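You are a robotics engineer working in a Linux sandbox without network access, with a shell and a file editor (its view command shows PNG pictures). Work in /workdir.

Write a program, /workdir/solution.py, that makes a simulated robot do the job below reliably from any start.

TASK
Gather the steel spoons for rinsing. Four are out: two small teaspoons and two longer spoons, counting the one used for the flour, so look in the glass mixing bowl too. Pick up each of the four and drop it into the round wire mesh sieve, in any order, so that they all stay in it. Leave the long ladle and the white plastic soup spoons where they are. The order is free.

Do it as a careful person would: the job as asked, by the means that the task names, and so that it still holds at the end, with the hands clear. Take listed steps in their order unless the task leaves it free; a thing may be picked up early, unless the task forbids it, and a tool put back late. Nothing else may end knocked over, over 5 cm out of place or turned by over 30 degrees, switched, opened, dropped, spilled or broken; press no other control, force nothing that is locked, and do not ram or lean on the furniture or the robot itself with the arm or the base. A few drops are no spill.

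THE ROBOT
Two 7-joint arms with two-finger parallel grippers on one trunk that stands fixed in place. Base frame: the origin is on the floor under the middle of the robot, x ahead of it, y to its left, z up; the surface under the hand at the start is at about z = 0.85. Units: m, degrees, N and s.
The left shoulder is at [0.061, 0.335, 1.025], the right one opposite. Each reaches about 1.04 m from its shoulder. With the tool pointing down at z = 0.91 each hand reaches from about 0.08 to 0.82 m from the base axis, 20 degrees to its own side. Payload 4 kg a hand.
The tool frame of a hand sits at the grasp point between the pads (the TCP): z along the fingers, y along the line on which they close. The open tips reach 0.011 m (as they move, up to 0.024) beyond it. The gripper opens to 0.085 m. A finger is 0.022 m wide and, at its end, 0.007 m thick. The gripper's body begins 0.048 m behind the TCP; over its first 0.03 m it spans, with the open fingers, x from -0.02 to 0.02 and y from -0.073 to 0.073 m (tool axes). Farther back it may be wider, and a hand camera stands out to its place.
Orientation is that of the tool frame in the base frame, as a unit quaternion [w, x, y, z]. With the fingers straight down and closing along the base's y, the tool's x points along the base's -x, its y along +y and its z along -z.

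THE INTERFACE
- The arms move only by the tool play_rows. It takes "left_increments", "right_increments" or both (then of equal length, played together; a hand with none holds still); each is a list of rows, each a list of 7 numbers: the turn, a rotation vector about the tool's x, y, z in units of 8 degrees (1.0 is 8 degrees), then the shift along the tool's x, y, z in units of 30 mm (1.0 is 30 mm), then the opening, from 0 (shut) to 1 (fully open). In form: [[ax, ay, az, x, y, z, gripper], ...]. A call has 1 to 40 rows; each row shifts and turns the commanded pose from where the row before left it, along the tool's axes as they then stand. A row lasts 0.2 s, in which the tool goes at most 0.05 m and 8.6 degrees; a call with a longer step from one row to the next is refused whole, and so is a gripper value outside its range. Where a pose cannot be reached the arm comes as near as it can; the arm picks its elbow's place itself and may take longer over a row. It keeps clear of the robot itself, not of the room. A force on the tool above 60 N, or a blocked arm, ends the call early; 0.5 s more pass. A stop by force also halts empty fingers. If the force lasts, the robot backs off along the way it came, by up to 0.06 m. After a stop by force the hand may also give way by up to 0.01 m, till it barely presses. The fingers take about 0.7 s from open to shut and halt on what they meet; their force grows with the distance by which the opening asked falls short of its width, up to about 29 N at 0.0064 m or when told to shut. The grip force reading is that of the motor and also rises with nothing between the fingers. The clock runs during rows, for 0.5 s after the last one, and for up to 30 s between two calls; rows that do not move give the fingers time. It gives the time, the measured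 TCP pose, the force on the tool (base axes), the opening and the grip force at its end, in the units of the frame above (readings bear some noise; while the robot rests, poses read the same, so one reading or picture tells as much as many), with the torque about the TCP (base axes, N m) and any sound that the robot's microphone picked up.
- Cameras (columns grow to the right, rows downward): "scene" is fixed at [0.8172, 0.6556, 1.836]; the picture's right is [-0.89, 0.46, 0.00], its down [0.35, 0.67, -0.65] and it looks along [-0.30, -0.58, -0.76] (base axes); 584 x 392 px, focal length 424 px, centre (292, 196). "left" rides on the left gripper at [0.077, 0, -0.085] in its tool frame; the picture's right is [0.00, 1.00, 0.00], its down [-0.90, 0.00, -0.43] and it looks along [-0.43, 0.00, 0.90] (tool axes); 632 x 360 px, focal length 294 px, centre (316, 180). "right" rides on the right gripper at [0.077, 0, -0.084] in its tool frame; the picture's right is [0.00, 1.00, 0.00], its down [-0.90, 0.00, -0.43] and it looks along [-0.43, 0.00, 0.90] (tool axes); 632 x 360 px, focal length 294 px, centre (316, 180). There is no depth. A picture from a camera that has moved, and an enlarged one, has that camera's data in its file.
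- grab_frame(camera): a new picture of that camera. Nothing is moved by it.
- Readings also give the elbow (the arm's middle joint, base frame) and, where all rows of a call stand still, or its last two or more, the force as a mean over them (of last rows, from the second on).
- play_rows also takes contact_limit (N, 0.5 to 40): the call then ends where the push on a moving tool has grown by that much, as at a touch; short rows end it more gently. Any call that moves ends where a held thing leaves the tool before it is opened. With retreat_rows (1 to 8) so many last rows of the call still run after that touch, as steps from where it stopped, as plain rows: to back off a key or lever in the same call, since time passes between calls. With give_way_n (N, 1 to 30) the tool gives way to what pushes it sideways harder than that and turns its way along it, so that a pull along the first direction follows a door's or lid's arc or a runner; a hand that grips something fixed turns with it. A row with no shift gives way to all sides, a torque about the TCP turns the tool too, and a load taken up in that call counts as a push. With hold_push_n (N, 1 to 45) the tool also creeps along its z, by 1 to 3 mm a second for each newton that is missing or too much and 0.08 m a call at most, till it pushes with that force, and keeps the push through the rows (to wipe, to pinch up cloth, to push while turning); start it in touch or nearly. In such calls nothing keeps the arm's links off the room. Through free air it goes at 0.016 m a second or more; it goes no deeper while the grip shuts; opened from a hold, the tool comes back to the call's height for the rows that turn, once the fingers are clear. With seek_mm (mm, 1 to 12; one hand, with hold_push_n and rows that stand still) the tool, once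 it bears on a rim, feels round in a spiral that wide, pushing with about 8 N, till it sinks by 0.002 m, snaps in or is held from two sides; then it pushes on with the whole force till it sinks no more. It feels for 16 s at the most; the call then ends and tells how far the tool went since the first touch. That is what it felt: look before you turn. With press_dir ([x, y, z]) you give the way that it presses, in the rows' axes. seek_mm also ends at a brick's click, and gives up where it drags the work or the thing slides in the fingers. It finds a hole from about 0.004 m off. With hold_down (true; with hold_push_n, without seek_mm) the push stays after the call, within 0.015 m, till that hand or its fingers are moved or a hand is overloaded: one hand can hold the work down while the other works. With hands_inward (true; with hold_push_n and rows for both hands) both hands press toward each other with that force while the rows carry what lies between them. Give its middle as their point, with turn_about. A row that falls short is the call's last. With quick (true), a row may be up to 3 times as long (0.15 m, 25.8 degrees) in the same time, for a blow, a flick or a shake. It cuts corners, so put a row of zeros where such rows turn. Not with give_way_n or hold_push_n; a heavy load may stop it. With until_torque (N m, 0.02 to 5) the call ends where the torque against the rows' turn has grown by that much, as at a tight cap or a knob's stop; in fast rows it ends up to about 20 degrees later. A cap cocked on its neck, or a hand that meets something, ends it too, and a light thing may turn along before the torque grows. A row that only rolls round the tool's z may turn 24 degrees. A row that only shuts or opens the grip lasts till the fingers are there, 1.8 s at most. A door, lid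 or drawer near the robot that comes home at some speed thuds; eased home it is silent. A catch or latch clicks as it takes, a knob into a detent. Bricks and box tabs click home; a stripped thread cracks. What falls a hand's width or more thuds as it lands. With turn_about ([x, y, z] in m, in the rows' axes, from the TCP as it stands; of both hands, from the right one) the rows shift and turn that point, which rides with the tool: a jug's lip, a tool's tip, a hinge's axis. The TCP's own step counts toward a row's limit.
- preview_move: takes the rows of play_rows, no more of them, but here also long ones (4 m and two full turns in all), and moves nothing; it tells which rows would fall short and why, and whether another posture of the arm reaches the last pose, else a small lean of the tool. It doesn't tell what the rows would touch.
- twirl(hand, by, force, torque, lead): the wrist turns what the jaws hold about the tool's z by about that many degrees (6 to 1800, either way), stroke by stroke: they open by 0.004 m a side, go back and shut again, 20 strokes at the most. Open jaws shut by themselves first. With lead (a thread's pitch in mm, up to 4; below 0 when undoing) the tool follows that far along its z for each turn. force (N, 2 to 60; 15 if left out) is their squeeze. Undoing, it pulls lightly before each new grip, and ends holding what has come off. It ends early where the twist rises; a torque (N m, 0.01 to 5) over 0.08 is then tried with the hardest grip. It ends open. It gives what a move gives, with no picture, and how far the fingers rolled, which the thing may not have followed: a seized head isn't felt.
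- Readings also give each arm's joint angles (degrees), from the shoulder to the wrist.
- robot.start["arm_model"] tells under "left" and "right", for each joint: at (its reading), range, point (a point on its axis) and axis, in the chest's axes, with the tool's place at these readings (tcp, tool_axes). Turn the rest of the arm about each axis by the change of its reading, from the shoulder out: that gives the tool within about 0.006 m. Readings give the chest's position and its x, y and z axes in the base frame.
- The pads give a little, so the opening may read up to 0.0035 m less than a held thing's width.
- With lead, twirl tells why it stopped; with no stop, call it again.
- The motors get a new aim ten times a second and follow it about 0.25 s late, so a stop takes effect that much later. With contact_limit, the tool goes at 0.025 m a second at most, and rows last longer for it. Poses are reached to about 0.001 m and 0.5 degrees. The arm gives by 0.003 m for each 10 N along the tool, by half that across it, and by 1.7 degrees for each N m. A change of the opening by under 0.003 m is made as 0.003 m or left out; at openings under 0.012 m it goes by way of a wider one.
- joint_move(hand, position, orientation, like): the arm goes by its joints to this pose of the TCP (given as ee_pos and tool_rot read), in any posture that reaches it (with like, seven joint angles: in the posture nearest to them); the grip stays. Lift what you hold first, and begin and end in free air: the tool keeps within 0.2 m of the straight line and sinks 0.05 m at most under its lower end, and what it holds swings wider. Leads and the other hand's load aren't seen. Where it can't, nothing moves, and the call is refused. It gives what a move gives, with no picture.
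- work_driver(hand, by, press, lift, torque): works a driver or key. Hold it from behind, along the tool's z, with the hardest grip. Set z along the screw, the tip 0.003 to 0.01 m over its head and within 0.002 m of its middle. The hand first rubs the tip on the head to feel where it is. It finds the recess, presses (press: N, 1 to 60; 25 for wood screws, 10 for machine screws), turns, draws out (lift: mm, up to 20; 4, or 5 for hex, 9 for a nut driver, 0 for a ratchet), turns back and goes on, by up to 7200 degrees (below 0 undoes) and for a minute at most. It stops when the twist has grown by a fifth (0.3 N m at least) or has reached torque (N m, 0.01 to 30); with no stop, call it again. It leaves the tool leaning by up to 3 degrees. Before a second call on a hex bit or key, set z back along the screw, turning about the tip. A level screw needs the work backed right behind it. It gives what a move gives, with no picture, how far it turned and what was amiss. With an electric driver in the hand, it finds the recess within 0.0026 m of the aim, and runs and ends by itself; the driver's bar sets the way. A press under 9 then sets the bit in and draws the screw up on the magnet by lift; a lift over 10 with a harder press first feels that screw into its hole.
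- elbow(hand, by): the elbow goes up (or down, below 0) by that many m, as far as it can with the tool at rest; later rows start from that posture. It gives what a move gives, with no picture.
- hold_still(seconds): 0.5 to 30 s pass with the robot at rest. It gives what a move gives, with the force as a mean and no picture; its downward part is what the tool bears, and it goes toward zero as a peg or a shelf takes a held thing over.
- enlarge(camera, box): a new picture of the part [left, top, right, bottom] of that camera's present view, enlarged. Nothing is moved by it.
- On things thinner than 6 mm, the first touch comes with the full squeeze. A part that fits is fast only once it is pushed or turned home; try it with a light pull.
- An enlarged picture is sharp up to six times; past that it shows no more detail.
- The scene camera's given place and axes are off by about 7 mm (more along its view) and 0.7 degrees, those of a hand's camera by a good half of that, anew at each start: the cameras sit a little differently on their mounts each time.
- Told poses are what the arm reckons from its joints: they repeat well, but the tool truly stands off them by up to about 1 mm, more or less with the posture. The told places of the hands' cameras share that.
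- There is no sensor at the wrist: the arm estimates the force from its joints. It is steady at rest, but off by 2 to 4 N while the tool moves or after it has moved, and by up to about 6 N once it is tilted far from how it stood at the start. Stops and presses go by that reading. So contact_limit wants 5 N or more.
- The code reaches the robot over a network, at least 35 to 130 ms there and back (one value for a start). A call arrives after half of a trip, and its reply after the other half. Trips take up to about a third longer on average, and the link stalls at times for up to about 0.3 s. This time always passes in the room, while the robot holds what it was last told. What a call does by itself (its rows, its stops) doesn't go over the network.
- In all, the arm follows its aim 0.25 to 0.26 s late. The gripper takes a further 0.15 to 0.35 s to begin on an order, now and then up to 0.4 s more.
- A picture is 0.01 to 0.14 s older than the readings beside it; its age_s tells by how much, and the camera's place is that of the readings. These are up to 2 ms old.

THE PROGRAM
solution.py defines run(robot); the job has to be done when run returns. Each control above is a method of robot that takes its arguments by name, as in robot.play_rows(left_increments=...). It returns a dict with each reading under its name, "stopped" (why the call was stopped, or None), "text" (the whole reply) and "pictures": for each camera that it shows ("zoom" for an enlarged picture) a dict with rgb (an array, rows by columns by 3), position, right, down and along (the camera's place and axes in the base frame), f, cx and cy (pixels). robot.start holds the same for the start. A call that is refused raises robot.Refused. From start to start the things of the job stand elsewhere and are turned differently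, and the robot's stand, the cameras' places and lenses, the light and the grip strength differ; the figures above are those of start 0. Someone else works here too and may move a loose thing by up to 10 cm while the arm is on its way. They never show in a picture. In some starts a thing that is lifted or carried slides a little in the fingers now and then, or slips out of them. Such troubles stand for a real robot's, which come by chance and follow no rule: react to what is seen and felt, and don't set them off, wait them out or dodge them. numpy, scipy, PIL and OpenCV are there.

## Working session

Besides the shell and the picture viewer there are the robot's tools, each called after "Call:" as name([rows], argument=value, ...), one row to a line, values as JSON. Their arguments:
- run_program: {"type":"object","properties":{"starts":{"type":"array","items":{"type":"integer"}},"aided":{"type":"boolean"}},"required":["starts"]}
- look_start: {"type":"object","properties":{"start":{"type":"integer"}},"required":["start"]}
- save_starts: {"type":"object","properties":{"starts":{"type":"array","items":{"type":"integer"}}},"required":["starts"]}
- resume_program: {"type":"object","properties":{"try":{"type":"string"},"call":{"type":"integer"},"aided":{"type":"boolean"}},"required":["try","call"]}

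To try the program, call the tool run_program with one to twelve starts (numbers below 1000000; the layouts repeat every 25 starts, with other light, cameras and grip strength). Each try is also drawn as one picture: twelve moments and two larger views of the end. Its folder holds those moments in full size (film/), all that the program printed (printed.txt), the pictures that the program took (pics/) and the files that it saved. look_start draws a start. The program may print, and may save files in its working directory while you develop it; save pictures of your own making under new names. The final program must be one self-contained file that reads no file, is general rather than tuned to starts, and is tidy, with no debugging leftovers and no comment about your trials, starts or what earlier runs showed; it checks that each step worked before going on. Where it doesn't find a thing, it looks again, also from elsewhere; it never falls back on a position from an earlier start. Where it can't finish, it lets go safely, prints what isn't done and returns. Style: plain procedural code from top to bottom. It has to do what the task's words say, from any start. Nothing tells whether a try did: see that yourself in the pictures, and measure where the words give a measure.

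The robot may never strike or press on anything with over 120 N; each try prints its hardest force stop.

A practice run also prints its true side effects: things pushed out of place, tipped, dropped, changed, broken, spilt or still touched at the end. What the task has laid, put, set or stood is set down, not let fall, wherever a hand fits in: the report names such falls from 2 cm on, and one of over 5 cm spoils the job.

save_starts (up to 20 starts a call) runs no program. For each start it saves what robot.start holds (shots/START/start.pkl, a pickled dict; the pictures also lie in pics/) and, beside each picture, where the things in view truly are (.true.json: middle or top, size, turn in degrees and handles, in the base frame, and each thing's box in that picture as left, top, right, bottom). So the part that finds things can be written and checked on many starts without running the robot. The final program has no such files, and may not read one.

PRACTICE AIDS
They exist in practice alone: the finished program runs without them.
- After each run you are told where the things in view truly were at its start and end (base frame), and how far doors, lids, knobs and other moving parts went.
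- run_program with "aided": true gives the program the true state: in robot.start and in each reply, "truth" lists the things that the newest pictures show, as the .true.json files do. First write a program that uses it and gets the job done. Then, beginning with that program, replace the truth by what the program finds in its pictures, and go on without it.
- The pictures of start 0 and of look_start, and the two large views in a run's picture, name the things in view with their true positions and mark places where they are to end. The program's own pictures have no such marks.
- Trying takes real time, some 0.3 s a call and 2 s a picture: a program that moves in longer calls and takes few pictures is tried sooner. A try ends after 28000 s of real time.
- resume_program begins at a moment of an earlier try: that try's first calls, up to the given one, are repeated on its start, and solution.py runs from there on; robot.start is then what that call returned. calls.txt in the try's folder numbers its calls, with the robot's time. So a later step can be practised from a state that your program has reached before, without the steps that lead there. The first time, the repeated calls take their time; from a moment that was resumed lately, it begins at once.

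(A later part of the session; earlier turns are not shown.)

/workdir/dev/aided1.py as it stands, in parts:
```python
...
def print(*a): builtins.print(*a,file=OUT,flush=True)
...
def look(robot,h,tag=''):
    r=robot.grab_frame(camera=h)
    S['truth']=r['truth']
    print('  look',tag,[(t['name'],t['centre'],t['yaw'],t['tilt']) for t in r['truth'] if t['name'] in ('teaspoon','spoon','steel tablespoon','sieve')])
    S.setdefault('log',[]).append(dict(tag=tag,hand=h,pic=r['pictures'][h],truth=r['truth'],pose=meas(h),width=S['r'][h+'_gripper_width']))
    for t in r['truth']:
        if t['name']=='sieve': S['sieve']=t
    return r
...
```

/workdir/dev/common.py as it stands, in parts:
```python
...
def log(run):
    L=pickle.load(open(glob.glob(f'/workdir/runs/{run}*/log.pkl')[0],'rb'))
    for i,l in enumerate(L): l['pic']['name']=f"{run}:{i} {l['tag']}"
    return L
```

```bash
cd /workdir; cat > dev/tr.py <<'E'
import sys,re,glob
for f in sorted(glob.glob(f'/workdir/runs/{sys.argv[1]}*/trace.txt')):
    print('==',f.split('/')[3])
    L=open(f).read().split('\n'); n=0
    for i,l in enumerate(L):
        if re.match(r'^[lr] \[',l) and (' None ' not in l or L[i+1].startswith('short') or not l.endswith('[]')):
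            n+=1
            if n<=int(sys.argv[2]): print(i,re.sub(' +',' ',l)[:330])
E
python3 dev/tr.py 007 4
```

```text
== 007_start1
0 l [0.42 0.42 1.2 ] -160 20 err [ -2. -41.9 -12.6] 5.7 None [-24, 21, -24, 59, 4, 117, 165] [0.6, -0.8, -1.3] 0.0851 0.0 2.4 []
3 r [ 0.42 -0.15 1.2 ] 180 20 err [ 1.7 0.8 -12.1] 5.21 None [4, 27, -36, 51, 6, 117, 144] [0.1, 2.1, -0.5] 0.0851 0.0 3.8 []
6 r [ 0.36 -0.58 1.15] 90 0 err [ 59.6 417.6 35.5] 88.65 None [6, 26, -26, 53, 1, 117, 147] [2.2, 2.2, -1.0] 0.0851 0.1 5.2 []
8 l [0.47 0.15 1.2 ] -180 12 err [-49.8 218.9 -13. ] 15.98 None [-17, 20, -15, 59, 2, 117, 168] [0.2, 2.0, -1.1] 0.0851 0.0 6.4 []
== 007_start10
0 l [0.42 0.42 1.2 ] -160 20 err [ -6.4 -40.3 -7.3] 6.19 None [-15, 19, -9, 59, 0, 118, 171] [0.3, 0.5, 0.3] 0.0853 0.1 1.5 []
3 r [ 0.42 -0.15 1.2 ] 180 20 err [ 6.1 7. -15.5] 5.21 None [10, 27, -25, 50, 2, 117, 147] [-0.2, 0.1, -1.1] 0.0853 0.1 2.8 []
6 r [ 0.36 -0.58 1.15] 90 0 err [ 63.8 423.8 34.6] 88.58 None [7, 26, -27, 52, 2, 118, 146] [0.0, 1.6, -1.1] 0.0853 0.0 3.6 []
8 l [0.47 0.15 1.2 ] -180 12 err [-55. 223.4 -8.1] 15.57 None [-14, 19, -9, 59, 0, 117, 170] [-0.5, 1.8, -0.2] 0.0853 0.0 4.4 []
== 007_start11
0 l [0.42 0.42 1.2 ] -160 20 err [-16.2 -53.9 -5. ] 6.06 None [-13, 17, -7, 61, -1, 117, 169] [0.0, -1.2, 0.8] 0.0851 0.0 2.6 []
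3 r [ 0.42 -0.15 1.2 ] 180 20 err [-16.2 12.8 -4.9] 5.53 None [19, 23, -10, 52, -4, 118, 150] [1.1, 0.4, 0.5] 0.0851 0.0 4.2 []
6 r [ 0.36 -0.58 1.15] 90 0 err [ 41.9 420.9 43.8] 87.23 None [2, 25, -35, 54, 3, 118, 141] [0.8, -0.1, -1.1] 0.0851 0.1 5.6 []
8 l [0.47 0.15 1.2 ] -180 12 err [-62.9 198.1 -5.9] 15.41 None [-8, 17, -2, 61, -3, 118, 169] [0.7, -0.8, 1.5] 0.0851 0.1 6.4 []
== 007_start12
0 l [0.42 0.42 1.2 ] -160 20 err [-35.7 39.6 -7.2] 5.81 None [-17, 17, 6, 61, 0, 118, -173] [-0.4, -1.0, 0.5] 0.0852 0.0 2.4 []
3 r [ 0.42 -0.15 1.2 ] 180 20 err [-10.6 20. -14.7] 4.72 None [23, 24, -3, 53, -6, 117, 152] [0.6, 0.2, 0.2] 0.0852 0.0 4.1 []
7 l [0.47 0.15 1.2 ] -180 12 err [-83.9 298.1 -8.9] 16.24 None [-12, 17, 11, 62, -1, 118, -173] [1.1, 0.9, -2.7] 0.0852 0.0 9.1 []
10 l [0.296 0.373 1.015] 172 0 err [ 77.8 65.4 151.1] 66.56 None [32, 31, 102, 77, -31, 117, -176] [1.0, -1.8, 0.7] 0.0852 0.0 12.7 []
== 007_start15
0 l [0.42 0.42 1.2 ] -160 20 err [-23. -50.1 -1.3] 6.78 None [-16, 16, -11, 62, 0, 117, 170] [-0.3, -1.2, -0.5] 0.0851 0.0 2.4 []
3 r [ 0.42 -0.15 1.2 ] 180 20 err [ 6. 7.9 -16.2] 5.42 None [12, 26, -22, 50, 2, 117, 148] [-0.4, 0.4, 0.6] 0.0851 0.1 3.6 []
6 r [ 0.36 -0.58 1.15] 90 0 err [ 63.7 425.9 33.9] 88.74 None [8, 27, -26, 51, 2, 118, 146] [-0.1, -0.2, -0.3] 0.0851 0.0 4.4 []
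8 l [0.47 0.15 1.2 ] -180 12 err [-71.7 210.5 0. ] 15.2 None [-11, 16, -5, 62, -2, 117, 170] [-0.2, -0.5, -0.8] 0.0851 0.0 5.3 []
== 007_start3
0 l [0.42 0.42 1.2 ] -160 20 err [-16.2 -24.3 -2.4] 6.7 None [-14, 17, -2, 60, -1, 118, 176] [-1.2, -0.3, 1.5] 0.0853 0.1 3.1 []
3 r [ 0.42 -0.15 1.2 ] 180 20 err [ 5.3 5.4 -16.1] 5.19 None [10, 27, -25, 50, 3, 118, 147] [0.6, -0.8, -0.6] 0.0853 0.0 4.4 []
6 r [ 0.36 -0.58 1.15] 90 0 err [ 62.3 412.8 32.4] 86.73 None [3, 27, -30, 52, 3, 118, 144] [0.0, 0.1, 1.3] 0.0853 0.2 5.6 []
8 l [0.47 0.15 1.2 ] -180 12 err [-65.1 241.9 -3.6] 16.02 None [-17, 17, -8, 60, 0, 117, 173] [0.6, 0.5, 2.7] 0.0853 0.2 6.5 []
== 007_start5
0 l [0.42 0.42 1.2 ] -160 20 err [ -7.4 -29.1 -12. ] 4.92 None [-16, 19, -8, 60, 0, 118, 172] [-0.3, 0.3, 1.4] 0.0853 0.1 1.6 []
3 r [ 0.42 -0.15 1.2 ] 180 20 err [-15.4 13.7 -6.7] 5.64 None [23, 22, -4, 53, -6, 118, 152] [0.8, 0.3, 0.4] 0.0853 0.0 3.0 []
6 r [ 0.36 -0.58 1.15] 90 0 err [ 41.6 422.3 42.4] 87.16 None [3, 25, -33, 54, 2, 118, 141] [-0.1, 1.5, 0.5] 0.0853 0.0 4.5 []
8 l [0.47 0.15 1.2 ] -180 12 err [-55.9 233. -12.6] 16.82 None [-18, 20, -14, 60, 2, 117, 169] [0.0, 1.3, 0.2] 0.0853 0.0 5.4 []
== 007_start6
0 l [0.42 0.42 1.2 ] -160 20 err [-14.1 -24.6 -8.6] 5.89 None [-16, 18, -6, 60, 0, 117, 174] [-1.0, -1.4, -1.1] 0.0853 0.1 3.1 []
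3 r [ 0.42 -0.15 1.2 ] 180 20 err [ 44.6 32. -23.7] 7.95 None [16, 32, -18, 42, 3, 118, 148] [0.8, -0.4, 0.0] 0.0853 0.0 4.6 []
6 r [ 0.36 -0.58 1.15] 90 0 err [103.5 456.2 25.6] 89.78 None [16, 31, -18, 43, 2, 117, 148] [1.2, 1.2, -0.8] 0.0853 0.1 5.5 []
8 l [0.47 0.15 1.2 ] -180 12 err [-62.6 240.5 -9.9] 16.11 None [-15, 18, -6, 60, 0, 118, 173] [-1.7, 1.2, 0.8] 0.0853 0.1 6.2 []
```

```bash
cd /workdir; grep -v "^  look" runs/007_start15/trace.txt | grep -v "^short" | tail -16 | sed 's/  */ /g' | cut -c1-170; echo; grep -h -E "^[lr] \[" runs/007*/trace.txt | grep -v " None " | sed 's/  */ /g'| cut -c1-260; echo; grep -h -E "^[lr] \[" runs/007*/trace.txt | grep -v '\[\]$' | sed 's/  */ /g'| cut -c1-260 | head; python3 - <<'E'
import sys; sys.path.insert(0,'dev')
from common import *
for s in (1,3,5,6,10,11,12,15):
    L=log(f'007_start{s}/')
    print('--',s,[ (l['tag'],l['width']) for l in L if l['tag'].startswith(('held','over','low')) and (l['width']<.003)])
E
```

```text
r [ 0.45 -0.3 1.15] 20 20 err [-26.1 146.1 33.8] 157.52 None [8, 27, -26, 51, 2, 118, 146] [-0.2, -1.3, -0.8] 0.0851 0.0 60.6 []
r [ 0.7 -0.18 1.12] 26 35 err [-275.4 25.6 62.1] 150.69 None [7, 27, -26, 52, 1, 117, 145] [-0.9, -0.8, 0.5] 0.0851 0.1 61.3 []
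r [ 0.72 -0.32 1.12] 26 35 err [-295.4 165.7 62.2] 150.69 None [7, 27, -26, 52, 1, 117, 145] [-1.0, -0.7, 0.4] 0.0851 0.0 62.1 []
r [ 0.751 -0.199 1.057] 26 20 err [-326.6 44.4 123.7] 150.52 None [7, 27, -26, 51, 1, 118, 145] [-1.2, -0.7, 0.6] 0.0851 0.1 63.0 []
r [ 0.755 -0.202 0.992] 26 12 err [-322.3 45.8 185.3] 146.64 None [4, 29, -31, 50, 3, 117, 140] [0.2, -0.1, -0.6] 0.0383 0.2 64.6 []
r [ 0.761 -0.199 0.957] 173 12 err [-0.3 1.1 0.4] 0.38 None [4, 61, -25, 26, 18, 87, 158] [-1.6, -0.5, -1.9] 0.0383 0.0 81.1 []
r [ 0.761 -0.199 0.957] 173 12 err [-2.1 6.2 3.4] 2.04 None [4, 60, -26, 27, 18, 87, 159] [-5.8, 2.2, 0.1] 0.0092 27.6 82.4 []
low [-0.11459772 0.06586585 0.11568951]
r [ 0.756 -0.199 1.017] 26 20 err [ 2.7 -4.8 -2.2] 1.94 None [6, 45, -5, 49, 0, 67, 15] [2.5, -3.0, -1.9] 0.0036 23.8 87.4 []
r [ 0.741 -0.199 1.077] 26 30 err [-0.6 0.3 -0.4] 0.5 None [2, 34, -10, 62, -5, 56, 19] [-0.4, -0.9, -2.5] 0.0033 22.7 88.7 []
r [ 0.413 -0.136 1.146] 20 10 err [45.4 -8.7 -8.6] 2.85 None [17, 8, -10, 83, 3, 77, -6] [0.2, 0.4, -2.2] 0.0033 22.6 91.0 []
r [ 0.413 -0.136 1.066] 21 10 err [45.5 -8.2 71. ] 2.78 None [17, 8, -10, 83, 3, 77, -6] [0.1, 0.2, -2.4] 0.0033 23.1 91.8 []
r [ 0.413 -0.136 1.026] 21 10 err [ 45.5 -8.2 111.1] 2.77 None [17, 8, -10, 83, 3, 77, -6] [0.2, 0.2, -2.4] 0.0033 23.0 92.5 []
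r [ 0.413 -0.136 1.026] 21 10 err [ 45.5 -8.2 111.2] 2.77 None [17, 8, -10, 83, 3, 77, -6] [0.1, 0.3, -1.9] 0.03 0.1 93.8 ['heard: thud']
r [ 0.413 -0.136 1.176] 21 10 err [ 45.5 -8.2 -38.9] 2.77 None [17, 8, -10, 83, 3, 77, -6] [0.3, 0.4, -2.0] 0.03 0.0 94.5 []
r [ 0.367 -0.23 1.12 ] 0 5 err [91.4 85.7 16.9] 22.14 None [17, 8, -10, 83, 3, 77, -6] [0.2, 0.3, -2.0] 0.0851 0.0 96.0 []

l [0.62 0.11 1.015] -180 0 err [-200.5 -222.8 66.8] 64.06 stopped in row 5 (right hand): the arm was blocked (hand on the other arm); the commanded pose is now the measured one [30, 30, -16, 65, -14, 77, 78] [1.4, 0.1, 0.1] 0.0851 0.0 29.2 []
l [0.236 0.412 0.876] 138 0 err [ 0.1 -0.2 -0.8] 0.45 stopped in row 1 (left hand): the force on the tool changed by as much as was asked; the commanded pose now lies on the row's line, as far along as the tool got [82, -24, 91, 143, 33, 45, -155] [0.2, 2.6, 1

r [ 0.413 -0.136 1.026] 21 10 err [ 45.5 -8.2 111.2] 2.77 None [17, 8, -10, 83, 3, 77, -6] [0.1, 0.3, -1.9] 0.03 0.1 93.8 ['heard: thud']
l [ 0.268 -0.302 0.953] -110 35 err [-0.6 26.5 88.8] 0.39 None [39, 35, -35, 75, -6, 50, 48] [-0.6, 2.2, 2.5] 0.0299 0.0 22.3 ['heard: thud']Traceback (most recent call last):
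  File "<stdin>", line 4, in <module>
  File "/workdir/dev/common.py", line 42, in log
    L=pickle.load(open(glob.glob(f'/workdir/runs/{run}*/log.pkl')[0],'rb'))
                       ~~~~~~~~~~~~~~~~~~~~~~~~~~~~~~~~~~~~~~~~~~^^^
IndexError: list index out of range
```

```bash
cd /workdir; sed -i "s#L=pickle.load(open(glob.glob(f'/workdir/runs/{run}\*/log.pkl')\[0\],'rb'))#L=pickle.load(open((glob.glob(f'/workdir/runs/{run}/log.pkl')+glob.glob(f'/workdir/runs/{run}*/log.pkl'))[0],'rb'))#" dev/common.py; python3 - <<'E'
import sys; sys.path.insert(0,'dev')
from common import *
for s in (1,3,5,6,10,11,12,15):
    L=log(f'007_start{s}')
    seen={}
    for i,l in enumerate(L):
        for t in l['truth']:
            if t['centre'][2]<0.86 or 'spoon' not in t['name']:
                seen.setdefault(t['name'],[])
                if all(np.linalg.norm(np.subtract(t['centre'],c))>.012 for _,c in seen[t['name']]): seen[t['name']].append((i,t['centre']))
    print('--',s,{k:v for k,v in seen.items() if len(v)>(2 if k=='teaspoon' else 1) and 'tumbler' not in k and 'soup' not in k})
    print('   ',[ (l['tag'],l['width']) for l in L if l['tag'].startswith(('held','over','low')) and (l['width']<.003)])
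E
grep -v "^short" runs/007_start10/trace.txt | tail -22 | head -14| sed 's/  */ /g' | cut -c1-200
```

```text
-- 1 {'spoon': [(0, [0.363, 0.383, 0.859]), (23, [0.488, -0.182, 0.859])]}
    [('held teaspoon', 0.0), ('held teaspoon', 0.0), ('held teaspoon', 0.0), ('held spoon', 0.0022), ('over spoon', 0.0022), ('low spoon', 0.0022)]
-- 3 {}
    []
-- 5 {}
    []
-- 6 {'spoon': [(0, [0.417, 0.468, 0.859]), (16, [0.466, 0.386, 0.859])]}
    [('held spoon', 0.0)]
-- 10 {'teaspoon': [(0, [0.297, 0.158, 0.857]), (0, [0.58, 0.11, 0.857]), (8, [0.297, -0.051, 0.857])], 'sieve': [(0, [0.353, -0.176, 0.896]), (8, [0.351, -0.164, 0.889])]}
    [('held teaspoon', 0.0), ('held teaspoon', 0.0), ('held teaspoon', 0.0), ('held flour', 0.0), ('held flour', 0.0), ('over flour', 0.0), ('low flour', 0.0)]
-- 11 {'sieve': [(0, [0.344, -0.265, 0.896]), (8, [0.338, -0.253, 0.889])]}
    [('held teaspoon', 0.0), ('held teaspoon', 0.0), ('held teaspoon', 0.0), ('held spoon', 0.0), ('held spoon', 0.0), ('held spoon', 0.0), ('held flour', 0.0), ('held flour', 0.0), ('over flour', 0.0), ('low flour', 0.0)]
-- 12 {'teaspoon': [(0, [0.306, 0.372, 0.857]), (0, [0.53, 0.11, 0.857]), (4, [0.39, 0.356, 0.857])]}
    [('held teaspoon', 0.0)]
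-- 15 {'sieve': [(0, [0.34, -0.174, 0.896]), (35, [0.347, -0.164, 0.889])], 'ladle': [(0, [0.55, -0.1, 0.894]), (31, [0.513, -0.1, 0.885]), (32, [0.529, -0.1, 0.89])], 'measuring jug': [(0, [0.665, -0.315, 0.922]), (31, [0.575, -0.312, 0.922])]}
    [('held teaspoon', 0.0), ('held teaspoon', 0.0), ('held teaspoon', 0.0), ('held spoon', 0.0), ('held spoon', 0.0), ('held spoon', 0.0)]
 look bowl [('teaspoon', [0.297, -0.051, 0.857], -87.0, 18), ('sieve', [0.355, -0.174, 0.896], 95.0, 3), ('teaspoon', [0.58, 0.11, 0.857], 0.0, 0), ('spoon', [0.382, -0.269, 0.911], 120.0, 40), ('stee
r [ 0.751 -0.249 1.057] 26 20 err [-325.3 91.9 128. ] 148.7 None [-1, 30, -44, 50, 8, 118, 137] [3.1, 4.5, 9.1] 0.0848 0.1 66.4 []
 look hover flour [('teaspoon', [0.297, -0.051, 0.857], -87.0, 18), ('sieve', [0.355, -0.174, 0.896], 95.0, 3), ('teaspoon', [0.58, 0.11, 0.857], 0.0, 0), ('spoon', [0.382, -0.269, 0.911], 120.0, 40),
r [ 0.755 -0.252 0.992] 26 12 err [-319.4 90.5 185.2] 144.7 None [1, 30, -35, 50, 3, 118, 138] [-0.2, 0.7, -0.3] 0.0387 0.1 68.1 []
 look near flour [('teaspoon', [0.297, -0.051, 0.857], -87.0, 18), ('sieve', [0.355, -0.174, 0.896], 95.0, 3), ('teaspoon', [0.58, 0.11, 0.857], 0.0, 0), ('spoon', [0.382, -0.269, 0.911], 120.0, 40), 
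r [ 0.761 -0.249 0.957] 171 12 err [-158.2 41.7 105.6] 17.8 None [3, 50, -30, 32, 17, 112, 151] [1.0, 0.7, -0.3] 0.0387 0.1 77.1 []
r [ 0.761 -0.249 0.957] 171 12 err [-0.2 0.5 0.9] 0.33 None [-4, 65, -56, 25, 48, 93, 154] [-0.1, 1.2, 0.1] 0.0 20.1 79.8 []
low [-0.11182276 0.07694734 0.11148895]
r [ 0.756 -0.249 1.017] 26 20 err [ 0. -0. 1.2] 0.41 None [-12, 48, -42, 50, 28, 70, 7] [0.0, 0.7, -0.4] 0.0 20.7 84.8 []
 look held flour [('teaspoon', [0.297, -0.051, 0.857], -87.0, 18), ('sieve', [0.355, -0.174, 0.896], 95.0, 3), ('teaspoon', [0.58, 0.11, 0.857], 0.0, 0), ('spoon', [0.382, -0.269, 0.911], 120.0, 40), 
r [ 0.741 -0.249 1.077] 26 30 err [-0.8 -0.2 1.7] 0.25 None [-21, 40, -48, 62, 26, 59, 6] [0.0, 0.7, -0.5] 0.0 20.8 86.0 []
 look held flour [('teaspoon', [0.297, -0.051, 0.857], -87.0, 18), ('sieve', [0.355, -0.174, 0.896], 95.0, 3), ('teaspoon', [0.58, 0.11, 0.857], 0.0, 0), ('spoon', [0.382, -0.269, 0.911], 120.0, 40), 
r [ 0.448 -0.129 1.141] 20 10 err [-1. 0.3 -0.6] 0.45 None [-9, 15, -51, 79, 15, 82, -20] [1.1, 0.5, -0.5] 0.0 20.2 88.6 []
 look over flour [('teaspoon', [0.297, -0.051, 0.857], -87.0, 18), ('sieve', [0.355, -0.174, 0.896], 95.0, 3), ('teaspoon', [0.58, 0.11, 0.857], 0.0, 0), ('spoon', [0.382, -0.269, 0.911], 120.0, 40), 
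```

```bash
cd /workdir; cat > dev/lib2.py <<'E'
import numpy as np, cv2, pickle, builtins
from scipy.spatial.transform import Rotation as Rot
OUT=open('trace.txt','w')
def print(*a): builtins.print(*a,file=OUT,flush=True)
SH={'left':np.array([.061,.335,1.025]),'right':np.array([.061,-.335,1.025])}
SIDE={'left':1,'right':-1}
UP=np.array([0,0,1.])
S={'log':[]}
def wrap(a): return (a+180)%360-180
def hv(a): return np.array([np.cos(np.radians(a)),np.sin(np.radians(a)),0])
def ang(v): return np.degrees(np.arctan2(v[1],v[0]))
def turn(v): return Rot.from_rotvec(v,degrees=True).as_matrix()
FLIP=np.diag([1.,-1,-1])
def meas(h):
    r=S['r']; w,x,y,z=r[h+'_tool_rot']
    return np.array(r[h+'_ee_pos']),Rot.from_quat([x,y,z,w]).as_matrix()
def tool(yaw,tilt=0,roll=0): return turn(yaw*UP)@turn([0,-tilt,0])@turn([roll,0,0])@FLIP
def split(R):
    n=np.cross(-UP,R[:,2]); lean=n/max(np.linalg.norm(n),1e-9)*np.degrees(np.arccos(np.clip(-R[2,2],-1,1)))
    return ang((turn(-lean)@R)[:,0]),lean
def fit(h,p,R):
    arm=p-SH[h]; n=np.cross(R[:,2],arm); n/=np.linalg.norm(n)
    for i in range(120):
        d=np.linalg.norm(arm-0.31*R[:,2])
        if 0.262<=d<=0.712: break
        R=turn(n*(.5 if d>0.5 else -.5))@R
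    return R
def init(robot):
    S['r']=robot.start
    for h in SH: S[h]=meas(h); S[h+'g']=1.0
def rows_for(h,poses,g,step):
    p0,R0=S[h]; j7=S['r'][h+'_joint angles'][6]; rows=[]
    for p1,R1 in poses:
        (y0,l0),(y1,l1)=split(R0),split(R1)
        swing=wrap(ang(p1-.31*R1[:,2]-SH[h])-ang(p0-.31*R0[:,2]-SH[h]))
        dy=wrap(y1-y0)
        if abs(j7-SIDE[h]*(dy-swing))>190 and abs(dy)>20: dy-=360*np.sign(dy)
        j7-=SIDE[h]*(dy-swing)
        n=int(max(1,np.ceil(np.linalg.norm(p1-p0)/step),np.ceil((abs(dy)+np.linalg.norm(l1-l0))/8)))
        R=R0
        for t in np.arange(1,n+1)/n:
            Q=turn(l0+(l1-l0)*t)@tool(y0+dy*t)
            rows.append([float(v) for v in (*(Rot.from_matrix(R.T@Q).as_rotvec(degrees=True)/8),*(R.T@(p1-p0)/n/.03),g)]); R=Q
        p0,R0=p1,R1
    return rows
def done(h,p,R,r,how):
    S['r']=r; q,Q=meas(h); e=np.degrees(Rot.from_matrix(Q.T@R).magnitude())
    ok=not r['stopped'] and np.linalg.norm(q-p)<.005 and e<2
    print(h[0],how,np.round(p,3),round(split(R)[0]),'err',np.round((q-p)*1000,1),round(e,1),np.round(r[h+'_joint angles']).astype(int).tolist(),r[h+'_contact_force'],r[h+'_gripper_width'],r[h+'_grasp_force'],r['clock'],r.get('heard',''),'' if ok else 'FAIL '+str(r['stopped'])+str([l for l in r['text'].split('\n') if 'short' in l]))
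    S[h]=(p,R) if ok else (q,Q)
    return ok
def move(robot,h,poses,g=None,step=.04,wait=0,**k):
    g=S[h+'g']=S[h+'g'] if g is None else g
    rows=rows_for(h,poses,g,step)+[[0,0,0,0,0,0,g]]*wait
    for i in range(0,len(rows),40):
        t=robot.preview_move(**{h+'_increments':rows[i:i+40]})['text']
        if 'short' in t:
            print('FAIL preview',t); S[h]=meas(h); return False
        r=S['r']=robot.play_rows(**{h+'_increments':rows[i:i+40]},**k)
        if r['stopped']: break
    return done(h,*poses[-1],r,'rows')
def posture(h,p,R):
    w=p-.31*R[:,2]-SH[h]; d=np.linalg.norm(w); az=ang(w)
    j2=np.degrees(np.arccos(w[2]/d)-np.arccos(np.clip((.4208**2+d*d-.3143**2)/(2*.4208*d),-1,1)))
    j4=180-np.degrees(np.arccos(np.clip((.4208**2+.3143**2-d*d)/(2*.4208*.3143),-1,1)))
    j6=180-j2-j4-np.degrees(np.arcsin(R[:,2]@hv(az)))
    return [float(v) for v in (-SIDE[h]*az,j2,0,j4,0,j6,np.clip(-SIDE[h]*wrap(split(R)[0]-az),-174,174))]
def travel(robot,h,p,R):
    p=np.array(p,float); R=fit(h,p,R); x,y,z,w=Rot.from_matrix(R).as_quat()
    try: r=robot.joint_move(hand=h,position=p.tolist(),orientation=[w,x,y,z],like=posture(h,p,R))
    except robot.Refused as e:
        print('FAIL refused',p,e); return move(robot,h,[(p,R)])
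    return done(h,p,R,r,'joint')
def look(robot,h,tag=''):
    r=robot.grab_frame(camera=h)
    S['truth']=r['truth']
    print('  look',tag,[(t['name'],t['centre'],t['yaw'],t['tilt']) for t in r['truth'] if t['name'] in ('teaspoon','spoon','steel tablespoon','sieve')])
    S['log'].append(dict(tag=tag,hand=h,pic=r['pictures'][h],truth=r['truth'],pose=meas(h),width=S['r'][h+'_gripper_width']))
    for t in r['truth']:
        if t['name']=='sieve': S['sieve']=t
    return r
E
cat dev/lib2.py > solution.py; cat >> solution.py <<'E'
def sieve():
    t=S['sieve']; c=np.array(t['centre'])-0.069*hv(t['yaw']); c[2]=0.928
    return c,t['yaw']
def grip(robot,h,g): return move(robot,h,[S[h]],g,wait=0 if g==0 else 2)
def place(robot,h,yaw,tilt,low,name):
    for i in range(2):
        c,_=sieve(); R=tool(yaw,tilt); d=R@low; d[2]=0
        tip=np.array([c[0],c[1],0.892])+0.03*d/np.linalg.norm(d)
        R=fit(h,tip-R@low,R); p=tip-R@low
        if not move(robot,h,[(p+.11*UP,fit(h,p+.11*UP,R))]): return False
        look(robot,h,'over '+name)
        if np.linalg.norm(sieve()[0]-c)<.005: break
    ok=move(robot,h,[(p,R)])
    look(robot,h,'low '+name)
    if ok: grip(robot,h,.35)
    move(robot,h,[(p+.15*UP,fit(h,p+.15*UP,R))])
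    look(robot,h,'after '+name)
    return ok
def run(robot):
    try: job(robot)
    finally: pickle.dump(S['log'],open('log.pkl','wb'))
def loose():
    c,_=sieve()
    return [t for t in S['truth'] if t['name'] in ('teaspoon','spoon') and t['centre'][2]<.875]
def flat(robot,h,t,k):
    for attempt in range(5):
        d=hv(t['yaw']+180); p=np.array(t['centre'])+0.01*d; p[2]=0.8755; R=fit(h,p,tool(t['yaw']+180))
        side=np.cross(UP,d)
        def again():
            c=[x for x in loose() if x['name']==t['name']]
            return min(c,key=lambda x:np.linalg.norm(np.subtract(x['centre'],t['centre']))) if c else t
        if S[h][0][2]<1.0: move(robot,h,[(S[h][0]*[1,1,0]+1.05*UP,S[h][1])])
        grip(robot,h,1.0)
        travel(robot,h,p+.18*UP+.04*side,R); look(robot,h,'hover '+t['name'])
        move(robot,h,[(p+.13*UP,R)]); look(robot,h,'hover '+t['name'])
        u=again()
        if np.linalg.norm(np.subtract(u['centre'],t['centre']))>.004: t=u; continue
        move(robot,h,[(p+.03*UP,R)],.3); look(robot,h,'near '+t['name'])
        u=again()
        if np.linalg.norm(np.subtract(u['centre'],t['centre']))>.004: t=u; continue
        move(robot,h,[(p,R)],contact_limit=8)
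        grip(robot,h,0)
        ok=move(robot,h,[(p+.04*UP,R)]); look(robot,h,'held '+t['name'])
        if ok and S['r'][h+'_gripper_width']>.001 and move(robot,h,[(p+.13*UP,R)]):
            phi=ang(sieve()[0]-SH[h])+(-30,35,0)[k]
            if place(robot,h,phi,35,np.array([-(t['size'][0]/2+.01),0,.018]),t['name']): return
        look(robot,h,'lost'); print('FAIL lost')
        if S['r'][h+'_gripper_width']>.001 and S['r'][h+'_gripper_width']<.02: print('FAIL still held'); return
        travel(robot,h,S[h][0]*[1,1,0]+1.18*UP,tool(split(S[h][1])[0],15)); grip(robot,h,1.0); look(robot,h,'lost')
        t=dict(t,centre=S[h][0]); t=again()
        if t['centre'][2]>1: return
def job(robot):
    init(robot)
    look(robot,'left','start'); look(robot,'right','start')
    travel(robot,'right',[.40,-.25,1.2],tool(0,20)); look(robot,'right','survey')
    travel(robot,'right',[.50,-.10,1.2],tool(0,10)); look(robot,'right','survey')
    travel(robot,'right',[.25,-.75,1.15],tool(-60,0))
    travel(robot,'left',[.40,.42,1.2],tool(0,20)); look(robot,'left','survey')
    travel(robot,'left',[.50,.2,1.2],tool(0,10)); look(robot,'left','survey')
    todo=[t for t in sum([l['truth'] for l in S['log']],[]) if t['name'] in ('teaspoon','spoon')]
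    todo=list({(t['name'],round(t['centre'][0],2),round(t['centre'][1],2)):t for t in todo}.values())
    todo.sort(key=lambda t:t['name']=='spoon')
    for k,t in enumerate(todo[:3]): flat(robot,'left',t,k)
    travel(robot,'left',[.25,.75,1.15],tool(60,0))
    h='right'
    travel(robot,h,[.45,-.3,1.18],tool(20,20))
    for attempt in range(3):
        grip(robot,h,1.0)
        move(robot,h,[(np.array([.68,-.16,1.14]),tool(26,35))]); look(robot,h,'bowl')
        move(robot,h,[(np.array([.70,-.32,1.14]),tool(26,35))]); look(robot,h,'bowl')
        t=[t for t in S['truth'] if t['name']=='steel tablespoon']
        if not t or abs(t[0]['centre'][2]-.905)>.004 or abs(t[0]['yaw']+152)>8: print('FAIL elsewhere'); break
        tip=np.array(t[0]['centre'])+[-.072,-.039,.0525]
        at=tip+0.024*(hv(26)*np.cos(np.radians(35))-[0,0,np.sin(np.radians(35))])
        R=fit(h,at+.012*UP,tool(26,10)); p=at-0.014*R[:,2]
        q=p+[-.01,0,.1]
        move(robot,h,[(q,fit(h,q,tool(26,25)))]); look(robot,h,'hover flour')
        q=p-R[:,2]*.035
        move(robot,h,[(q,R)],.45); look(robot,h,'near flour')
        u=[t for t in S['truth'] if t['name']=='steel tablespoon']
        if not u or np.linalg.norm(np.subtract(u[0]['centre'],t[0]['centre']))>.004: print('FAIL moved'); continue
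        if not move(robot,h,[(p,R)],contact_limit=8): break
        grip(robot,h,0)
        low=R.T@(tip+0.19*(hv(26)*np.cos(np.radians(30))-[0,0,.5])-p)
        q=p+[-.01,0,.06]; ok=move(robot,h,[(q,fit(h,q,R))]); look(robot,h,'held flour')
        q=p+[-.03,0,.12]; ok=ok and move(robot,h,[(q,fit(h,q,tool(26,25)))]); look(robot,h,'held flour')
        if ok and place(robot,h,20,15,low,'flour'): break
        look(robot,h,'lost'); print('FAIL lost')
        if S['r'][h+'_gripper_width']>.001: break
        travel(robot,h,S[h][0]*[1,1,0]+1.18*UP,tool(split(S[h][1])[0],25)); look(robot,h,'lost')
    c,_=sieve()
    travel(robot,h,[c[0]+.04,c[1],1.15],tool(0,10)); look(robot,h,'end')
E
cp solution.py dev/aided2.py
```

```text
(no output)
```

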